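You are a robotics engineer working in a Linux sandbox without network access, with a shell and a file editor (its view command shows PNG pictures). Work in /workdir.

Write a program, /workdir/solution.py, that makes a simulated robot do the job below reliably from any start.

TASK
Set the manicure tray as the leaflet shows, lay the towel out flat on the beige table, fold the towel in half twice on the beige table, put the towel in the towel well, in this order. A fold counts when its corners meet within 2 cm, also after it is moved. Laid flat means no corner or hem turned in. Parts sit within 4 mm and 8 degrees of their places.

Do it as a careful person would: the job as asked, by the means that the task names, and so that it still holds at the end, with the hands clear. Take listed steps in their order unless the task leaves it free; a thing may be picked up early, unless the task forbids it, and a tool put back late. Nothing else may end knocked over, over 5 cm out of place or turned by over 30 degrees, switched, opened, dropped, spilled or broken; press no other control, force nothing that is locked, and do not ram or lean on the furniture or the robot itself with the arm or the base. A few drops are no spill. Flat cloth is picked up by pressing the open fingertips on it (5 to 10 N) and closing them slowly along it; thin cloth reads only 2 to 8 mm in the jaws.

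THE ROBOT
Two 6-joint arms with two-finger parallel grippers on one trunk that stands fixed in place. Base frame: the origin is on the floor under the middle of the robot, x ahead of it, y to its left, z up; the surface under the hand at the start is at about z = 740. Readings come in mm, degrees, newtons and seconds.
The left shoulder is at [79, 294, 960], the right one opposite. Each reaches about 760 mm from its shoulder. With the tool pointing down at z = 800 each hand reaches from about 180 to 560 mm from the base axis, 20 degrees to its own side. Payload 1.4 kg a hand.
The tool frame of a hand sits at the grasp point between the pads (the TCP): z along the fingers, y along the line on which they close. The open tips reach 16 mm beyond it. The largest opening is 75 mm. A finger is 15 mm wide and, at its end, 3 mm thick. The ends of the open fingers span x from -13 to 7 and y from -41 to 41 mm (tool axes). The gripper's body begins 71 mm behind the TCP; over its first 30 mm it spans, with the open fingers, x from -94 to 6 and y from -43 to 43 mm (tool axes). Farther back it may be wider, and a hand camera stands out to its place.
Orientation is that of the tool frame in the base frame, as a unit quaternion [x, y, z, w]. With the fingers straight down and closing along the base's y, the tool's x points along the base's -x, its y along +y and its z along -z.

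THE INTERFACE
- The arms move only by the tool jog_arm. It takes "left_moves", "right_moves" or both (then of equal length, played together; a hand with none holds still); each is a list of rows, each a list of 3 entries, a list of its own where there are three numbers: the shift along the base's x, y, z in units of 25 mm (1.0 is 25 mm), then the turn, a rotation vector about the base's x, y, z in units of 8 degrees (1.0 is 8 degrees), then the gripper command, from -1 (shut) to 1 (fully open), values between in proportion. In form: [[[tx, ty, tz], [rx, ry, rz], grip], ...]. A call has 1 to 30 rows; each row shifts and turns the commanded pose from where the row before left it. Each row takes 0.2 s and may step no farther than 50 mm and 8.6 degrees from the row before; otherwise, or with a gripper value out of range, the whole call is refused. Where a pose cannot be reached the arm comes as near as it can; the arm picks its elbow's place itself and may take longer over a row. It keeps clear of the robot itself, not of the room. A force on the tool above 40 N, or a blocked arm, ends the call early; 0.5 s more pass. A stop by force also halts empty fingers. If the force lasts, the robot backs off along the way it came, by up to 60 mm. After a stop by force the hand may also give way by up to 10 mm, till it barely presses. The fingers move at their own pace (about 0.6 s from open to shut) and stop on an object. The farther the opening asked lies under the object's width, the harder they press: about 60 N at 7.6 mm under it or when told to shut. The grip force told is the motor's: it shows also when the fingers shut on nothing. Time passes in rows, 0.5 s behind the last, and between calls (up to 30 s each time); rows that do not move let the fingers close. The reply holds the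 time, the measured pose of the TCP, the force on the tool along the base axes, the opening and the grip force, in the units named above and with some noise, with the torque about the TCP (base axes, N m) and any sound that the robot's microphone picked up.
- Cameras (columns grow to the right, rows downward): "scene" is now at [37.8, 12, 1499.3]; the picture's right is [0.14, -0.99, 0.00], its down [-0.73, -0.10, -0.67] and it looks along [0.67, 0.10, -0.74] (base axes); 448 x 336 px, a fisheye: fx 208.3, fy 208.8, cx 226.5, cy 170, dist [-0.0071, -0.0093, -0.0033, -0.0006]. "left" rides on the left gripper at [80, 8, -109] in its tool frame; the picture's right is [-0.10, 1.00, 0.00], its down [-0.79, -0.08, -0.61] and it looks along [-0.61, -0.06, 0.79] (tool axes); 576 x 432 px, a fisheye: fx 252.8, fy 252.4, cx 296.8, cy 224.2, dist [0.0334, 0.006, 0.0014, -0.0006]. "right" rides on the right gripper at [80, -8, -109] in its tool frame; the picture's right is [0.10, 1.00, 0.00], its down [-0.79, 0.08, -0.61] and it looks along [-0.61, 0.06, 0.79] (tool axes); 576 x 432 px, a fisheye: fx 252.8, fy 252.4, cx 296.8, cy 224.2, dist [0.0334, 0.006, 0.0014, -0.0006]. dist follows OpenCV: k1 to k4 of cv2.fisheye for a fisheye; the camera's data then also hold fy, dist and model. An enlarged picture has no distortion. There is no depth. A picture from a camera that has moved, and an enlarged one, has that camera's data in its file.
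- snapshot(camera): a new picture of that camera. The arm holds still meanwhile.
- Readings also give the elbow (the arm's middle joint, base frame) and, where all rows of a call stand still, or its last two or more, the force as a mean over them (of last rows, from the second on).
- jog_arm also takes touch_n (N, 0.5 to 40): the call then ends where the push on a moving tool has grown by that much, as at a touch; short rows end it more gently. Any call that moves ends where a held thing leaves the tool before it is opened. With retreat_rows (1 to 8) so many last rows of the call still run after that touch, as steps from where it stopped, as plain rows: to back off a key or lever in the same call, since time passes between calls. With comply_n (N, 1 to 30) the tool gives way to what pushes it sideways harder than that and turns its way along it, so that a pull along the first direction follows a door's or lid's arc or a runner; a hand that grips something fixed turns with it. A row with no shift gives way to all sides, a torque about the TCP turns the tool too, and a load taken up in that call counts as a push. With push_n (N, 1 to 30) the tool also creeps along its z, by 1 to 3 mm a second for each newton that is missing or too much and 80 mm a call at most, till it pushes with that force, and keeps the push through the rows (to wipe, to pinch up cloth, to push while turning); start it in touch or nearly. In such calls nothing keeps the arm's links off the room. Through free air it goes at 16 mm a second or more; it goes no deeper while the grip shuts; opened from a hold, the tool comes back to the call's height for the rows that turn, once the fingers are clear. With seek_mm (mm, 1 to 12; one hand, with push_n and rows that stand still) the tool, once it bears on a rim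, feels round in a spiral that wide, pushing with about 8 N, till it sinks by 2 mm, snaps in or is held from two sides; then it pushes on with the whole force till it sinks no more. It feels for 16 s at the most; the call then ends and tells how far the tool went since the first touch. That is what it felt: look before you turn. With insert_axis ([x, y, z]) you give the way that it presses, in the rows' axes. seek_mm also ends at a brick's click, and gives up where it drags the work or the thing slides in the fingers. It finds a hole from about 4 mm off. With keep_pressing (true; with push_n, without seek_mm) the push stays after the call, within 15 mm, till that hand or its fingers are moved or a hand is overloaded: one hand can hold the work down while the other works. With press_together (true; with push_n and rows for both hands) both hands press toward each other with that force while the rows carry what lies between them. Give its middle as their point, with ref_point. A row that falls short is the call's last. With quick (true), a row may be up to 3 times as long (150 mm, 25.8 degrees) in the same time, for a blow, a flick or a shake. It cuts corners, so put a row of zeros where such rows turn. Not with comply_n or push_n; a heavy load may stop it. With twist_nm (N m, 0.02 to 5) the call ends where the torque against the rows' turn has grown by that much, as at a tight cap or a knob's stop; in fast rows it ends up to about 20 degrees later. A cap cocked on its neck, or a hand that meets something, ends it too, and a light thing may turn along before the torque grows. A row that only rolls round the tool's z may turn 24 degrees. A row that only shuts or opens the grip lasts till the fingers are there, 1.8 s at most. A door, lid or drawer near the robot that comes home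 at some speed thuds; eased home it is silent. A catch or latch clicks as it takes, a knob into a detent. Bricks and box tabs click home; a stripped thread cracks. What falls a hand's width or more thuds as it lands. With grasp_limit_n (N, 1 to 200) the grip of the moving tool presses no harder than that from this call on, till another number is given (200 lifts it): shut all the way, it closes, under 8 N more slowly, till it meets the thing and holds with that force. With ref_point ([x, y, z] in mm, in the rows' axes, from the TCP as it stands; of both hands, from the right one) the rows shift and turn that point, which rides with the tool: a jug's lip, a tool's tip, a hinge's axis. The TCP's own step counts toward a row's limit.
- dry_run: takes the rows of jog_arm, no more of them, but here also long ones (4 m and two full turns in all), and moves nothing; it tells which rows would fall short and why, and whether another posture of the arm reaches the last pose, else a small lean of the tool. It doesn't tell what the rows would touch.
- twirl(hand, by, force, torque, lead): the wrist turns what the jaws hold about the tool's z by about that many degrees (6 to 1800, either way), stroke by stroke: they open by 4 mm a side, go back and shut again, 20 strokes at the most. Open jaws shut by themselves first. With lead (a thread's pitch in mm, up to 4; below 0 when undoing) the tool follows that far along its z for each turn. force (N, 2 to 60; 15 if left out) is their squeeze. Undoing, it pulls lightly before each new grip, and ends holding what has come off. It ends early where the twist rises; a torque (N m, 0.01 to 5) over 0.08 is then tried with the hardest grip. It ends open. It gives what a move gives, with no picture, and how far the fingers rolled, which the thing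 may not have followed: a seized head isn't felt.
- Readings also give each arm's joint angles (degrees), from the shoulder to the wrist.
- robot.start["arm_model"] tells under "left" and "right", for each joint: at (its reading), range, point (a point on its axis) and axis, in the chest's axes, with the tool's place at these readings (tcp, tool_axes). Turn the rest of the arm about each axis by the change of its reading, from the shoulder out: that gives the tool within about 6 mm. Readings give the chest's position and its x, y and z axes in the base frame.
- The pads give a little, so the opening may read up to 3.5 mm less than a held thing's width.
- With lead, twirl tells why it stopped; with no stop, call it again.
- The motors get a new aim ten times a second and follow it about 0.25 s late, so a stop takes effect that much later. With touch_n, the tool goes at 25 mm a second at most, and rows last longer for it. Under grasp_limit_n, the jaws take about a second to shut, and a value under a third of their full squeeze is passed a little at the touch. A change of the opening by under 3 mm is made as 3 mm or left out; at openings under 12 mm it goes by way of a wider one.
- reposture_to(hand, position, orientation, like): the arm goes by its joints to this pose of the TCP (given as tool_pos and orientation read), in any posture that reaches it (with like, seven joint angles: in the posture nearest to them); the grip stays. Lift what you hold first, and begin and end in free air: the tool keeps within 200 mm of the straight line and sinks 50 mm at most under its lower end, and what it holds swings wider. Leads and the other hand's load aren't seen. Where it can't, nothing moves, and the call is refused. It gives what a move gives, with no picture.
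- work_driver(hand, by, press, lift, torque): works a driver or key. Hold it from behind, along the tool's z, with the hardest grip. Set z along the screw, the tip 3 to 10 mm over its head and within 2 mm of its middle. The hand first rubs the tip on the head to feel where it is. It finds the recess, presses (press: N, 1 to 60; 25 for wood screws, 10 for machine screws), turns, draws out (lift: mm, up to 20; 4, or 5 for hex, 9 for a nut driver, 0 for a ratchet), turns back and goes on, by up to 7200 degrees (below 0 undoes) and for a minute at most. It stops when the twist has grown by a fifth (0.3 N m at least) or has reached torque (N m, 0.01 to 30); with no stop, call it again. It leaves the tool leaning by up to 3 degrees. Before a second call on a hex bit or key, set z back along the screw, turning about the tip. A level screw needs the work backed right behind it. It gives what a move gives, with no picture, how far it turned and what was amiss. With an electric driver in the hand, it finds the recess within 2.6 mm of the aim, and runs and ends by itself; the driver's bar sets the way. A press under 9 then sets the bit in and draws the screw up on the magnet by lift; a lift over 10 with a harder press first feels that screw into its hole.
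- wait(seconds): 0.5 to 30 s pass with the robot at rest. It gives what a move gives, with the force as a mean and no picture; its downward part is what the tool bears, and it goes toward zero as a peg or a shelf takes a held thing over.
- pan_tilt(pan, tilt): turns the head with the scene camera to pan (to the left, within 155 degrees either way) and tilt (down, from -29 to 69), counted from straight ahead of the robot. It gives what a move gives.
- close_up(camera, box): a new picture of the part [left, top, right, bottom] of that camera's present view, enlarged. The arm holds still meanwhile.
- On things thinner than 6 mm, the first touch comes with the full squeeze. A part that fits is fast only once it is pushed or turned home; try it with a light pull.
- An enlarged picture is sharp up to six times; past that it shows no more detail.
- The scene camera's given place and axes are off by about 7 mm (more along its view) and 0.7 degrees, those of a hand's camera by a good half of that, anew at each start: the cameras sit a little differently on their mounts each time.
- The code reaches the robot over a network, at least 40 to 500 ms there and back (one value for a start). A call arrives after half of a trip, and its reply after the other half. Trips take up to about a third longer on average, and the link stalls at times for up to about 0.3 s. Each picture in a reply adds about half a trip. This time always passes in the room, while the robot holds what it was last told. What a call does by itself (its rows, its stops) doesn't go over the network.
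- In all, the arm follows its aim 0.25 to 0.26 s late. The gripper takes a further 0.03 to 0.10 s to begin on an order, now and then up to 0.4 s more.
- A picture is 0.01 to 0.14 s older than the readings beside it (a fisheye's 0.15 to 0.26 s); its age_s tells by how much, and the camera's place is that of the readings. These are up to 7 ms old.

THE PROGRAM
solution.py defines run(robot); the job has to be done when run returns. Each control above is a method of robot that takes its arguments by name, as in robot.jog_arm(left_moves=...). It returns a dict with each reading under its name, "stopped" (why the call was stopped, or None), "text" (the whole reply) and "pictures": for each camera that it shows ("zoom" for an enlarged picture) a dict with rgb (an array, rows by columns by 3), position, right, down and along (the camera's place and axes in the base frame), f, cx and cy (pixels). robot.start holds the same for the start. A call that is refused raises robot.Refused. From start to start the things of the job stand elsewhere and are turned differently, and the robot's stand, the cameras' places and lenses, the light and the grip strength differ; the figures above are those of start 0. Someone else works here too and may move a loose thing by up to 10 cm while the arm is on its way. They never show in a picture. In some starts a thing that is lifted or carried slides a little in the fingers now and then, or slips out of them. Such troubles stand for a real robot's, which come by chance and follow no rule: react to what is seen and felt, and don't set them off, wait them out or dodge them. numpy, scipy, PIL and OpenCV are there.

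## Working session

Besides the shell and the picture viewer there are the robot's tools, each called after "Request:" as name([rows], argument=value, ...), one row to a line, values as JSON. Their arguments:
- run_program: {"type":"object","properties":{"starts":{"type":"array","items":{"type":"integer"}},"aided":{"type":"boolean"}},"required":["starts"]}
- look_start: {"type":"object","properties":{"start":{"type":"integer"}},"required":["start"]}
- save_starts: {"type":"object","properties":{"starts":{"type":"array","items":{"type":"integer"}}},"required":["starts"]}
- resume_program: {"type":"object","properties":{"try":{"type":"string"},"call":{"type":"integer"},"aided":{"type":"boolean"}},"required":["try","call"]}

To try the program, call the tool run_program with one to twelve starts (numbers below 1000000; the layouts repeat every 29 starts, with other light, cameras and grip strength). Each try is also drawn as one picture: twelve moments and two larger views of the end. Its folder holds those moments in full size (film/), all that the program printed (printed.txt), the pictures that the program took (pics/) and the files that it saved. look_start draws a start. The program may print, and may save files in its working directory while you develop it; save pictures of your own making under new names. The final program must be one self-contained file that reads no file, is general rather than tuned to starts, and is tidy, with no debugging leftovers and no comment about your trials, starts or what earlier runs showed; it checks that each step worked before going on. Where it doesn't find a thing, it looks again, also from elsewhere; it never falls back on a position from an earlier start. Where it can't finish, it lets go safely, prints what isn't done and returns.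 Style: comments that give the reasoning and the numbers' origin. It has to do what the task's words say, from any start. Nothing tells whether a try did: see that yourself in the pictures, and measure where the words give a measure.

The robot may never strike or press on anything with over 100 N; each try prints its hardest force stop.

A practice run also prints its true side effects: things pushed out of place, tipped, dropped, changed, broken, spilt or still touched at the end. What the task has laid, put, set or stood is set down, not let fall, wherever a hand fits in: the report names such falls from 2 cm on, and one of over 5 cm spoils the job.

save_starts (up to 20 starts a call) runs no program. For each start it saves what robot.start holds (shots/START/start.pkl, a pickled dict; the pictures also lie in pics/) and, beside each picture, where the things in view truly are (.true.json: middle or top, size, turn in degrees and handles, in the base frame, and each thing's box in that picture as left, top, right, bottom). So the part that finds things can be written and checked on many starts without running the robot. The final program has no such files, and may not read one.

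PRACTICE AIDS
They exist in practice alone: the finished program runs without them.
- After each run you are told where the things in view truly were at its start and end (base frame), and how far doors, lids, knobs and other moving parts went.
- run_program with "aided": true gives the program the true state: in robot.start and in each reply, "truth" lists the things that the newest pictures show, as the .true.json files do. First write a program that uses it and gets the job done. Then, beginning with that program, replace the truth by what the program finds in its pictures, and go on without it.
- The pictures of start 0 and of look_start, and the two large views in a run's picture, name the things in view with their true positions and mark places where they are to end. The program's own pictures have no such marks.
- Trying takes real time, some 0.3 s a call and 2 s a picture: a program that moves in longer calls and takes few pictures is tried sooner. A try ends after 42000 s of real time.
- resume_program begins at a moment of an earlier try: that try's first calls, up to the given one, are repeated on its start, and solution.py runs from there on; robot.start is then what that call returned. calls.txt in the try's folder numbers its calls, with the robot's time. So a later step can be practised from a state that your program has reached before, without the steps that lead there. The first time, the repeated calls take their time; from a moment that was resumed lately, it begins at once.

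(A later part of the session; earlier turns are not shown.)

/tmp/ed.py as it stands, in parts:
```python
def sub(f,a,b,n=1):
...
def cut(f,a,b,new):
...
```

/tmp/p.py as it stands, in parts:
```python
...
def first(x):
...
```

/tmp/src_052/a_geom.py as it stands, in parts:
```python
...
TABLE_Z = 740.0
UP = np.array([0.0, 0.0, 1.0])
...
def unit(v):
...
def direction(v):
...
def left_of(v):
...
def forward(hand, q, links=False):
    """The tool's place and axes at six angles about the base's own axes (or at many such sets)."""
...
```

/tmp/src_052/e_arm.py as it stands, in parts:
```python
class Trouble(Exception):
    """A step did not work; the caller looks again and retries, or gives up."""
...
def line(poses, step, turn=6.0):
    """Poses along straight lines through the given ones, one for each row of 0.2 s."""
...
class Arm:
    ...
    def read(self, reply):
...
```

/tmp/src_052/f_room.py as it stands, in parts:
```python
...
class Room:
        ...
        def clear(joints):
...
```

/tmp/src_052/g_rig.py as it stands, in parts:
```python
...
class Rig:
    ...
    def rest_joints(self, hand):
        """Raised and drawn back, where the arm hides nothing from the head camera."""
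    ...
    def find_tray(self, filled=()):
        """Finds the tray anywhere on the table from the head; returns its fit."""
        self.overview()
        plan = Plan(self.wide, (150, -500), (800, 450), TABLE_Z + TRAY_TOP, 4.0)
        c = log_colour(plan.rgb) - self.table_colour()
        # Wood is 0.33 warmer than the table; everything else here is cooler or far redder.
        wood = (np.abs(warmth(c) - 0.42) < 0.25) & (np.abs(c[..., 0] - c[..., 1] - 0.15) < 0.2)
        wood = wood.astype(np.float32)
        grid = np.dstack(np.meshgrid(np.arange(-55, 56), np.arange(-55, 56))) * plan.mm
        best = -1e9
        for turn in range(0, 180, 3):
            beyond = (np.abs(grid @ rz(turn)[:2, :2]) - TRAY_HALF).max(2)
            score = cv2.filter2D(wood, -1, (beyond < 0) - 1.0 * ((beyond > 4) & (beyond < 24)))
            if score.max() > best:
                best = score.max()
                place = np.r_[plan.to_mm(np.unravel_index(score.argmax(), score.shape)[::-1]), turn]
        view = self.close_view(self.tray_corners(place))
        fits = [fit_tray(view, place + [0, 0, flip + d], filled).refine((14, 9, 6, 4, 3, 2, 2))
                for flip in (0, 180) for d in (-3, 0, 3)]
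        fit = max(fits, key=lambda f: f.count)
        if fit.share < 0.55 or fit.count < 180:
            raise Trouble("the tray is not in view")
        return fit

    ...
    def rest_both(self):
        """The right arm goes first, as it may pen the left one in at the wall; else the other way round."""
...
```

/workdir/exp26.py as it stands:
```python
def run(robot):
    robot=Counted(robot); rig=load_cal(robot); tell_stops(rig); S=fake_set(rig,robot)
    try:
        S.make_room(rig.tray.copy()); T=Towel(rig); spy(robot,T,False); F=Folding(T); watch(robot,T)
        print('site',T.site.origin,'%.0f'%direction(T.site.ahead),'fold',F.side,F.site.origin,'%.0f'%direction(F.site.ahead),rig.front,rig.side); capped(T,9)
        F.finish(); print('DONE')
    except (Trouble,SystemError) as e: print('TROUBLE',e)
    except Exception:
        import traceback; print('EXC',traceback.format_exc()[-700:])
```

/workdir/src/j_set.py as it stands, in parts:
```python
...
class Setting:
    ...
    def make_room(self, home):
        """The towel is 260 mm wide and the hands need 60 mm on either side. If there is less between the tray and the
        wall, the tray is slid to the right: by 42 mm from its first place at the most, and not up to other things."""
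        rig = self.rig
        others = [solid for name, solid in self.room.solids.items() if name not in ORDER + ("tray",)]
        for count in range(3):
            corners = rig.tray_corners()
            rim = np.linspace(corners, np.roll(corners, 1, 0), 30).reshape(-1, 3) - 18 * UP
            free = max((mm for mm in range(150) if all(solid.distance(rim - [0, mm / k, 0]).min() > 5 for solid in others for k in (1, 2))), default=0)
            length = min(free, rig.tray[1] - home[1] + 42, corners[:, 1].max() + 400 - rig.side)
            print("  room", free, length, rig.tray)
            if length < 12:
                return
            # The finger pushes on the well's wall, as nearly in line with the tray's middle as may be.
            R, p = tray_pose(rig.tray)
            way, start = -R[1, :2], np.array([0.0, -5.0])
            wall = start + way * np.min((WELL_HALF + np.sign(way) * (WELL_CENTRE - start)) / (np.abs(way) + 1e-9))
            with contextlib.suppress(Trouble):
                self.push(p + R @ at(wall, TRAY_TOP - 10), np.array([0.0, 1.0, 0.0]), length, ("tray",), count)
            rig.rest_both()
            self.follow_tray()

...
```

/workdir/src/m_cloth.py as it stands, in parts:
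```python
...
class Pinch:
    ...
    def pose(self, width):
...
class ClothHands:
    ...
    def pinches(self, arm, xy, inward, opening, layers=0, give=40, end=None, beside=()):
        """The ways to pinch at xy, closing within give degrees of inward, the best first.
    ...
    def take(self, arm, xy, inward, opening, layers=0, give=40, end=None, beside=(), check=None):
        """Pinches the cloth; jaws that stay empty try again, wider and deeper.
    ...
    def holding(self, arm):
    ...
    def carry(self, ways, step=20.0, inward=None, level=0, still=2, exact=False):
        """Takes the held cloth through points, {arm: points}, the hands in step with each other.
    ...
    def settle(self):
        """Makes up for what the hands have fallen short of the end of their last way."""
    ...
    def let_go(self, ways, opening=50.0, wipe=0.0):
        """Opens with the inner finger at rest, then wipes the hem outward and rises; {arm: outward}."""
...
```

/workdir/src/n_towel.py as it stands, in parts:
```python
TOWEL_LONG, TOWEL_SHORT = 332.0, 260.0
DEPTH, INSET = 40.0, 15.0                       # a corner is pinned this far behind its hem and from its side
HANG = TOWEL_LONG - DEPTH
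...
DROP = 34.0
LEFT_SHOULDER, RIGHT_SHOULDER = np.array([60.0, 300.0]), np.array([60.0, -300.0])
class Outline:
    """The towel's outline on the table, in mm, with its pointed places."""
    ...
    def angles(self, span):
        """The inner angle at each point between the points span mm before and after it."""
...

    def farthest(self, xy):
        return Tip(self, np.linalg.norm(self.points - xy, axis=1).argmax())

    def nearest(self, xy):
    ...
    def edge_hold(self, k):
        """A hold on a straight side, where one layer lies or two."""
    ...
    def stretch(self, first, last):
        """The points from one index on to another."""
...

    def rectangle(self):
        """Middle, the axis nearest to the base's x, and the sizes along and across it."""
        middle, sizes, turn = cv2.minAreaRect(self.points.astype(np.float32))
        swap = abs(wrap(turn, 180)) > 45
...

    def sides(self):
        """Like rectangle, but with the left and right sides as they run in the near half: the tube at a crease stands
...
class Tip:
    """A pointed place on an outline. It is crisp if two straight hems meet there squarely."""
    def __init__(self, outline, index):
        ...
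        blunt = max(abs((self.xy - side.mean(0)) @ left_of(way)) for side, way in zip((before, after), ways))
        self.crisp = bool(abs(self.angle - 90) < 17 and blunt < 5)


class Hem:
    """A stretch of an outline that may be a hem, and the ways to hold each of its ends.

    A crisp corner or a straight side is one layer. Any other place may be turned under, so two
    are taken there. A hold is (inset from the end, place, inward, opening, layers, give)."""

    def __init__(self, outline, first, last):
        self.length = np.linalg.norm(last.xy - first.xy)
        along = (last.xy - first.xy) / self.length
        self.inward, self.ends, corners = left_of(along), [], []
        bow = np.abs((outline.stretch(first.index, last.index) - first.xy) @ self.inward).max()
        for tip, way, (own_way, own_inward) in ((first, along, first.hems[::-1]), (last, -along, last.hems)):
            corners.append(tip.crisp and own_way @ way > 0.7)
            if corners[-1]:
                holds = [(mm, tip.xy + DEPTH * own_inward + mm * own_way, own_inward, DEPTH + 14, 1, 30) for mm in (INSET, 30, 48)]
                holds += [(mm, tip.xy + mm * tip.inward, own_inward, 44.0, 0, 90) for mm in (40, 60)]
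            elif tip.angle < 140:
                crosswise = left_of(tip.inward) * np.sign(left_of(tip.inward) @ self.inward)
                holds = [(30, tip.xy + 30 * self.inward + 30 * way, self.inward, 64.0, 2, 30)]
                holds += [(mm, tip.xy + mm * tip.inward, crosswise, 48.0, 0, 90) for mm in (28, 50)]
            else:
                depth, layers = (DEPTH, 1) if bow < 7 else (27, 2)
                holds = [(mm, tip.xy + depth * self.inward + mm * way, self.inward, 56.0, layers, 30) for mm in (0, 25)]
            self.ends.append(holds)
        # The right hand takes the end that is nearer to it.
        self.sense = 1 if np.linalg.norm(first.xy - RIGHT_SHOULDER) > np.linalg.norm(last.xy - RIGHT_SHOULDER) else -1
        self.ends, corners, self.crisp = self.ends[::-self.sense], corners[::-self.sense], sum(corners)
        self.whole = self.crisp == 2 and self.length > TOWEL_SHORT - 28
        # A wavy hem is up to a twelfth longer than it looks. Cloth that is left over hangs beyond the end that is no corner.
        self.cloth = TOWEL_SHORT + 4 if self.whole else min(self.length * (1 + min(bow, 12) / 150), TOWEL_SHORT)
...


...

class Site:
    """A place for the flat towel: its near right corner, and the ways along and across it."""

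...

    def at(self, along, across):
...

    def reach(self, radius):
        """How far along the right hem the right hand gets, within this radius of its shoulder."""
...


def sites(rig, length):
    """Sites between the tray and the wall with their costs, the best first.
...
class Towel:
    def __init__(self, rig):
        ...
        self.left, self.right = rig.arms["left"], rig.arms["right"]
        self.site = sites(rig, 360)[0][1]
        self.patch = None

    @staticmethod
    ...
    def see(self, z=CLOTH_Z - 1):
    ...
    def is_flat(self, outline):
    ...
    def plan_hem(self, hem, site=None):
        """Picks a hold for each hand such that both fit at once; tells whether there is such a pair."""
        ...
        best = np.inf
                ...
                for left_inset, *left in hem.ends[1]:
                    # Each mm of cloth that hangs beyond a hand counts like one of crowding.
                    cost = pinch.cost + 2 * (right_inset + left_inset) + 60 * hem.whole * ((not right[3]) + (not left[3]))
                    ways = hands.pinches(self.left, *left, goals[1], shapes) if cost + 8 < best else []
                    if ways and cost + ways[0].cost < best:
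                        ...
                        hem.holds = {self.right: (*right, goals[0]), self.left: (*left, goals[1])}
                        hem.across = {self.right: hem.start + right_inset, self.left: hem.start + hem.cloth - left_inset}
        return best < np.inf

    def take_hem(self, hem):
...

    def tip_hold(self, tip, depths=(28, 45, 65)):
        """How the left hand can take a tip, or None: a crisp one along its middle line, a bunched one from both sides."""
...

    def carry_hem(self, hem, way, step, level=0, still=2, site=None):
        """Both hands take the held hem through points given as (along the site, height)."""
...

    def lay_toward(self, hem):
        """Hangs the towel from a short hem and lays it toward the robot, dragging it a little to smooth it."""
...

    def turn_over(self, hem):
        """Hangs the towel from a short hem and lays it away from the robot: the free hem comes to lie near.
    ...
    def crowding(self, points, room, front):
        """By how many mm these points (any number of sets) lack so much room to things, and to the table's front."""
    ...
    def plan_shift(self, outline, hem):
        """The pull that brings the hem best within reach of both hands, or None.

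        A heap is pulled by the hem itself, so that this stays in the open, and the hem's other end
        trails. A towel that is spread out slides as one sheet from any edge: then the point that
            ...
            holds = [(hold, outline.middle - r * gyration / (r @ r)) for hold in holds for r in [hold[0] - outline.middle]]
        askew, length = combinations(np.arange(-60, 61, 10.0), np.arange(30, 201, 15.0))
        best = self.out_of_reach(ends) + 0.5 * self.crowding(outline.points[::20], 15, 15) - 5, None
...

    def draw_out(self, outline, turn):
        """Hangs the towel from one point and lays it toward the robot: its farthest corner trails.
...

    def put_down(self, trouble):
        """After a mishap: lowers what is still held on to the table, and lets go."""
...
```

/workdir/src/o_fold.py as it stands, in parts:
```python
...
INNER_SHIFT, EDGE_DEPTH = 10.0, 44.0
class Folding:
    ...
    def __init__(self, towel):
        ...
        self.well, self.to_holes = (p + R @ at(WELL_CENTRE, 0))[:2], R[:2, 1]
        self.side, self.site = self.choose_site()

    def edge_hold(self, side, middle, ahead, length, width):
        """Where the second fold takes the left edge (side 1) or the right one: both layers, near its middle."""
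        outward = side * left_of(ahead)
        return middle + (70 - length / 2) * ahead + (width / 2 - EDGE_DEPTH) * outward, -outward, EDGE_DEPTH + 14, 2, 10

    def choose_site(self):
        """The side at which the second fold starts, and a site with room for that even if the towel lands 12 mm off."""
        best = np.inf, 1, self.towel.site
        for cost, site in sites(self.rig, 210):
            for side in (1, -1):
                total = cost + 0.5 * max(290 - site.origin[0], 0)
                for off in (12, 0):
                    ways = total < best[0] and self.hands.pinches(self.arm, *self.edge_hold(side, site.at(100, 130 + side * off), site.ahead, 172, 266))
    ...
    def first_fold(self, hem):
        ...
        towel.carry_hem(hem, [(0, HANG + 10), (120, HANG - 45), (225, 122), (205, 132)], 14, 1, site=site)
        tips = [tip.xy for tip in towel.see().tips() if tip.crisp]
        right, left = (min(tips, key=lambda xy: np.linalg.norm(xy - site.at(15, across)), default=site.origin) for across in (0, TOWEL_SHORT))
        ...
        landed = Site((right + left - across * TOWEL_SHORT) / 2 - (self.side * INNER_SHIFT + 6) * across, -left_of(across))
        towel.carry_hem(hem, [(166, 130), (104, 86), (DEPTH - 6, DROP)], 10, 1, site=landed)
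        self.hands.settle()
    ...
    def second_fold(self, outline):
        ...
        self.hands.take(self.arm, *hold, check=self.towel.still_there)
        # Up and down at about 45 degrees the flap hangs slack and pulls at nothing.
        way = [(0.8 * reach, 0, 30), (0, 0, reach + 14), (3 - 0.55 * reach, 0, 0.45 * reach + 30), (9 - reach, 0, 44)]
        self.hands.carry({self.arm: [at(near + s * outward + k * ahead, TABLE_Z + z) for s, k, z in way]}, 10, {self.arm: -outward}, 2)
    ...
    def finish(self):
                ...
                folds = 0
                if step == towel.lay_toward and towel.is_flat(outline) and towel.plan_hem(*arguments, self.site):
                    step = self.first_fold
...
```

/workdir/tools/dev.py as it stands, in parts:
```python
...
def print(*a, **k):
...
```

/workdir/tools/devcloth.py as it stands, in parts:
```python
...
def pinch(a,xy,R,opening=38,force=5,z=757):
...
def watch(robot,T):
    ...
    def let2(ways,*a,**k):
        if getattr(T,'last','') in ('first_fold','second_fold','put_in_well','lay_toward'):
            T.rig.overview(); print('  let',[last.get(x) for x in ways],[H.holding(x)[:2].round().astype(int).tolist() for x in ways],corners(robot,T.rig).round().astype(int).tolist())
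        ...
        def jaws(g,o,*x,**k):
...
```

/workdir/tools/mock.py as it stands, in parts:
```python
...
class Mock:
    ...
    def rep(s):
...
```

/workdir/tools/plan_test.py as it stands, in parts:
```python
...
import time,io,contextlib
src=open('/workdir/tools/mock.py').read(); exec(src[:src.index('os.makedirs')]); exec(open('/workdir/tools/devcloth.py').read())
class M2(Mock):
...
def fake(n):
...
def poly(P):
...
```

```bash
cd /workdir && cp -r src /tmp/src_053 && cat > /tmp/e1.py <<'E'
exec(open('/tmp/ed.py').read())
f='src/n_towel.py'
cut(f,'class Hem:','class Site:','''class Hem:
    """Two corners, in the outline's order, by which the hands can hang the towel up, and the ways to hold each.

    A hold is (inset from the end, place, inward, opening, layers, give). The best ones sweep one layer up from
    the hem of a corner that lies square; the others close on a point near the tip, from any side."""

    def __init__(self, first, last):
        self.length = np.linalg.norm(last.xy - first.xy)
        along = (last.xy - first.xy) / self.length
        self.inward, self.ends = left_of(along), []
        for tip, way, (own_way, own_inward) in ((first, along, first.hems[::-1]), (last, -along, last.hems)):
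            square = [(mm, tip.xy + DEPTH * own_inward + mm * own_way, own_inward, DEPTH + 14, 1, 30) for mm in (INSET, 30, 48)]
            self.ends.append(square * int(tip.crisp and own_way @ way > 0.85)
                             + [(0.7 * hold[0], hold[1], self.inward, *hold[3:]) for hold in tip.holds()])
        # The right hand takes the end that is nearer to it.
        self.sense = 1 if np.linalg.norm(first.xy - RIGHT_SHOULDER) > np.linalg.norm(last.xy - RIGHT_SHOULDER) else -1
        self.ends = self.ends[::-self.sense]
        self.holds = self.across = self.beside = None


def whole_hems(outline):
    """The short hems that show from corner to corner, the nearest first. A wavy one is up to 28 mm shorter."""
    tips = [tip for tip in outline.tips() if tip.crisp]
    hems = [Hem(a, b) for a in tips for b in tips if -28 < np.linalg.norm(a.xy - b.xy) - TOWEL_SHORT < 22
            and outline.bow(a, b) < 22 and a.hems[1] @ unit(b.xy - a.xy) > 0.85 and b.hems[0] @ unit(a.xy - b.xy) > 0.85]
    return sorted(hems, key=lambda hem: -hem.inward[0])


''')
sub(f,'''    def rectangle(self):''','''    def bow(self, first, last):
        """How far the outline from one tip on to another strays from the straight line."""
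        return np.abs((self.stretch(first.index, last.index) - first.xy) @ left_of(unit(last.xy - first.xy))).max()

    def rectangle(self):''')
sub(f,'''        self.crisp = bool(abs(self.angle - 90) < 17 and blunt < 5)
''','''        self.crisp = bool(abs(self.angle - 90) < 17 and blunt < 5)

    def holds(self):
        """Holds that close across the tip, where it is wider than the open jaws."""
        return [(mm, self.xy + mm * self.inward, left_of(self.inward), 46.0, 0, 90) for mm in (32, 50)]
''')
sub(f,'''    def farthest(self, xy):
        return Tip(self, np.linalg.norm(self.points - xy, axis=1).argmax())
''','''    def end(self, way):
        """The tip that lies farthest that way; a sharp one may lie 30 mm short of a blunt one."""
        return max(self.tips() + [Tip(self, (self.points @ way).argmax())], key=lambda tip: tip.xy @ way + 30 * (tip.angle < 110))
''')
sub(f,'''        self.site = sites(rig, 360)[0][1]
        self.patch = None
''','''        self.site = self.choose_site()
        self.patch = self.plan = None

    def choose_site(self):
        """A site at which both hands can take the near corners, even if these land 15 mm off."""
        best = np.inf, None
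        for cost, site in sites(self.rig, 360):
            for arm, across in ((self.right, INSET), (self.left, TOWEL_SHORT - INSET)):
                for along, off in ((DEPTH - 15, -8), (DEPTH + 15, 15)):
                    ways = cost < best[0] and self.hands.pinches(arm, site.at(along, across + off), site.ahead, DEPTH + 14, 1, 30)
                    cost += 0.1 * ways[0].cost if ways else 40
            best = min(best, (cost, site), key=lambda choice: choice[0])
        return best[1]
''')
cut(f,"                    # Each mm of cloth that hangs","                    ways = hands.pinches(self.left",'''                    # Each mm of cloth that hangs beyond a hand counts like one of crowding.
                    cost = pinch.cost + 2 * (right_inset + left_inset) + 60 * ((not right[3]) + (not left[3]))
''')
sub(f,"{self.right: hem.start + right_inset, self.left: hem.start + hem.cloth - left_inset}","{self.right: right_inset, self.left: TOWEL_SHORT + 4 - left_inset}")
cut(f,"    def tip_hold(","    def carry_hem(","")
cut(f,"    def lay_toward(self, hem):","    def turn_over(",'''    def lay_down(self, hem, hang):
        """Lays what hangs from both hands toward the robot, dragging it a little to smooth it."""
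        far = min(hang + 95, self.site.reach(738))
        self.carry_hem(hem, [(far / 2, HANG + 55), (far, hang + 40)], 24, still=4)
        self.carry_hem(hem, [(far - 5, hang + 10), (far - 150, hang - 55), (DEPTH + 60, 70), (DEPTH + 2, DROP)], 16, 1)
        self.hands.settle()
        self.hands.let_go({self.right: -self.site.ahead, self.left: -self.site.ahead})

    def lay_flat(self, hem):
        self.take_hem(hem)
        self.lay_down(hem, HANG)

    def lay_diagonal(self, hem):
        """Hangs the towel from two opposite corners and lays it down: then its short hems are its outer sides."""
        self.take_hem(hem)
        near, far = (self.hands.holding(arm)[:2] for arm in (self.right, self.left))
        # Drawn nearly taut, the diagonal lets go of its pleats, and the other corners drop out of them.
        span = math.hypot(TOWEL_LONG, TOWEL_SHORT) - 20 - (hem.across[self.right] + TOWEL_SHORT + 4 - hem.across[self.left]) / 0.7
        self.hands.carry({self.right: [at(near, TABLE_Z + 300)], self.left: [at(near + span * unit(far - near), TABLE_Z + 300)]}, 20, still=4)
        hem.across = {self.right: 25.0, self.left: np.clip(self.rig.side - 60 - self.site.at(0, 0)[1], 245, 300)}
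        self.lay_down(hem, 225.0)

''')
cut(f,"        A heap is pulled by the hem itself","        askew, length = combinations",'''        The towel slides as one sheet, and the point that trails is its centre of percussion."""
        ends = np.array([end[0][1] for end in hem.ends])
        gyration = np.mean(np.sum((outline.points - outline.middle) ** 2, 1)) / 2
        holds = [hold[1:] for end in hem.ends for hold in end[:2]]
        holds += [outline.edge_hold(k) for k in np.nonzero(outline.angles(45) > 160)[0][::35]]
        holds = [(hold, outline.middle - r * gyration / (r @ r)) for hold in holds for r in [hold[0] - outline.middle]]
''')
cut(f,"    def draw_out(self","    def put_down(",'''    def draw_out(self, hold):
        """Hangs the towel from one point and lays it toward the robot. What hung lowest, and now trails, is a corner."""
        arm, site = self.left, self.site
        self.hands.take(arm, *hold, check=self.still_there)
        start, far = self.hands.holding(arm), site.at(min(400, 690 - site.origin[0]), 150)
        self.hands.carry({arm: [start + 60 * UP, at(0.7 * start[:2] + 0.3 * far, TABLE_Z + 340), at(far, TABLE_Z + 420)]}, 26, still=4)
        self.hands.carry({arm: [at(site.at(75, 60), TABLE_Z + 90), at(site.at(40, 45), TABLE_Z + 22)]}, 20)
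        self.hands.let_go({arm: -site.ahead}, 40.0, 12.0)

    def draw_corner(self, hold):
        """The same by a corner, so that the opposite corner trails."""
        self.draw_out(hold)

    def next_step(self, outline, done, folded):
        """What the towel's outline allows next, and with what; done are the steps so far, None for a failed one.

        A pinch takes all the layers under it, so only tips are pinched, and each step bares those for the next:
        any tip, a corner, two opposite corners, the corners of a short hem, and those of the other short hem."""
        last, ahead = done[-1] if done else None, self.site.ahead
        length, width = outline.rectangle()[2]
        if (outline.area > 0.8 * TOWEL_LONG * TOWEL_SHORT and length > width and not self.is_flat(outline)
                and (last == self.lay_flat or done[-2:] == [self.lay_flat, self.smooth])):
            return self.smooth, (outline,)
        hems = whole_hems(outline) * (done[-2:] != [None] * 2 and not folded)
        for hem in hems:
            if self.plan_hem(hem):
                if hem.sense > 0 and all(hold[3] for hold in hem.holds.values()) and done[-2:] != [self.lay_flat] * 2:
                    return self.lay_flat, (hem,)
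                if done[-3:] != [self.turn_over] * 3:
                    return self.turn_over, (hem,)
        pull = hems and outline.area > 0.5 * TOWEL_LONG * TOWEL_SHORT and done[-3:] != [self.shift] * 3 and self.plan_shift(outline, hems[0])
        if pull:
            return self.shift, pull
        if last == self.lay_diagonal:
            near = outline.end(-ahead - self.site.left)
            for far in outline.tips():
                if 205 < np.linalg.norm(far.xy - near.xy) < 290 and (far.xy - near.xy) @ ahead > 150 and outline.bow(near, far) < 35:
                    hem = Hem(near, far)
                    if self.plan_hem(hem):
                        return self.turn_over, (hem,)
        if last == self.draw_corner:
            hem = Hem(outline.end(-ahead), outline.end(ahead))
            if hem.length > 240 and self.plan_hem(hem):
                return self.lay_diagonal, (hem,)
        tips = sorted(outline.tips(), key=lambda tip: -np.linalg.norm(tip.xy - outline.middle))
        corners = [outline.end(ahead)] * (last in (self.draw_out, self.draw_corner)) + [tip for tip in tips if tip.crisp] * (not folded)
        choices = [(step, hold) for step, some in ((self.draw_corner, corners), (self.draw_out, tips)) for tip in some
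                   for hold in [hold[1:] for hold in tip.holds() if self.hands.pinches(self.left, *hold[1:])][:1]]
        choices.append((self.draw_out, (outline.middle, self.site.left, 60.0, 0, 90)))
        # After each failed step the next hold is tried.
        failed = len(done) - max((k + 1 for k, step in enumerate(done) if step), default=0)
        step, hold = choices[failed % len(choices)]
        return step, (hold,)

''')
f='src/o_fold.py'
cut(f,"        tips = [tip.xy for tip in towel.see()","        towel.carry_hem(hem, [(166",'''        # The left upper arm may hide the free hem's left corner, so the hem is followed from the right one.
        outline = towel.see()
        corner = outline.end(-site.ahead - site.left)
        side = outline.stretch(corner.index - 220, corner.index - 15)
        across = unit(side[:60].mean(0) - side[-60:].mean(0))
        if not corner.crisp or np.ptp(side @ left_of(across)) > 9 or across @ site.left < 0.95:
            towel.lay_down(hem, HANG)
            raise Trouble("the free hem has not come down flat")
        # In the second fold the inner layer needs 20 mm less cloth, so it is laid toward the side that stays.
        origin = side.mean(0) + ((corner.xy - side.mean(0)) @ across - 2 - self.side * INNER_SHIFT - 4) * across
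        landed = Site(origin, -left_of(across))
''')
sub(f,"towel.lay_toward and","towel.lay_flat and")
sub(f,"(3 - 0.55 * reach, 0, 0.45 * reach + 30), (9 - reach, 0, 44)]","(short - 6 - 0.55 * reach, 0, 0.45 * reach + 30), (short - reach, 0, 44)]")
sub(f,"        # Up and down at about 45 degrees","        short = 16 - 7 * self.side\n        # Up and down at about 45 degrees")
sub('src/g_rig.py',"fit.count < 180:","fit.count < 180 - 11 * len(filled):")
sub('src/j_set.py',"home[1] + 42","home[1] + 33")
sub('src/j_set.py',"by 42 mm from","by 33 mm from")
sub('tools/devcloth.py',"'lay_toward'","'lay_flat'")
E
python /tmp/e1.py && sed -i 's/capped(T,9)/capped(T,8)/' exp26.py && ./b.sh exp26.py && cat > /tmp/t8.py <<'E'
# plans the canonical chain on an ideal robot for every layout, on made-up outlines
__name__='x'
exec(open('/workdir/tools/plan_test.py').read())
import glob
for n in map(int,sys.argv[1:]):
    m,rig=fake(n); t0=time.process_time(); T=Towel(rig); T.still_there=lambda:None; S=T.site; msg=[]; t1=time.process_time()-t0
    fs=sorted(glob.glob('/workdir/runs/0[345]*_start%d/t01.pkl'%n)); o=Outline(pickle.load(open(fs[-1],'rb'))[2]) if fs else None
    kite=poly([S.at(15,35),S.at(200,40),S.at(380,150),S.at(260,200),S.at(100,130)])
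    bow=poly([S.at(15,5),S.at(262,45),S.at(185,150),S.at(262,250),S.at(15,290),S.at(80,150)])
    flat=poly([S.at(0,0),S.at(336,0),S.at(336,262),S.at(0,262)]); done=[]
    for o in (o,kite,bow,flat):
        if o is None: done.append(T.draw_corner); continue
        step,args=T.next_step(o,done,False); msg.append(step.__name__); done.append([T.draw_corner,T.lay_diagonal,T.turn_over,None][len(done)])
        try: step(*args); rig.rest_both()
        except Trouble as e:
            msg.append((str(e),[a.pose()[0].round().tolist() for a in rig.arms.values()])); T.hands.held.clear()
            for h,a in rig.arms.items(): m.pose[h]=a.command=forward(h,rig.rest_joints(h)); a.read(m.rep())
    print(n,S.origin,'%.0f'%direction(S.ahead),'cpu %.0f/%.0f t %.0f'%(t1,time.process_time()-t0,m.t),*msg,flush=True)
E
(python /tmp/t8.py 7 21 27 5 2 14 > /tmp/o1 2>&1 & python /tmp/t8.py 3 4 12 9 11 25 > /tmp/o2 2>&1; wait); cat /tmp/o1 /tmp/o2
```

```text
7 [250. 232.] 0 cpu 1/18 t 170 draw_out lay_diagonal ('the right hand cannot get at the cloth', [[566.0, 379.0, 722.0], [263.0, -300.0, 1245.0]]) turn_over lay_flat
21 [240. 256.] -5 cpu 0/26 t 219 draw_corner lay_diagonal turn_over lay_flat
27 [290. 272.] 0 cpu 0/22 t 220 draw_out lay_diagonal turn_over lay_flat
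5 [270. 128.] 0 cpu 0/29 t 215 draw_corner lay_diagonal turn_over lay_flat
2 [250. 120.] 0 cpu 2/36 t 219 draw_corner lay_diagonal turn_over lay_flat
14 [250. 168.] 0 cpu 2/30 t 216 draw_corner lay_diagonal turn_over lay_flat
3 [290. 120.] 0 cpu 1/26 t 214 draw_out lay_diagonal turn_over lay_flat
4 [250. 208.] -5 cpu 1/31 t 218 draw_corner lay_diagonal turn_over lay_flat
12 [260. 168.] 0 cpu 0/29 t 215 draw_corner lay_diagonal turn_over lay_flat
9 [280. 168.] 0 cpu 0/25 t 217 draw_out lay_diagonal turn_over lay_flat
11 [240. 224.] -5 cpu 1/28 t 219 draw_corner lay_diagonal turn_over lay_flat
25 [280. 160.] 0 cpu 0/31 t 215 draw_corner lay_diagonal turn_over lay_flat
```

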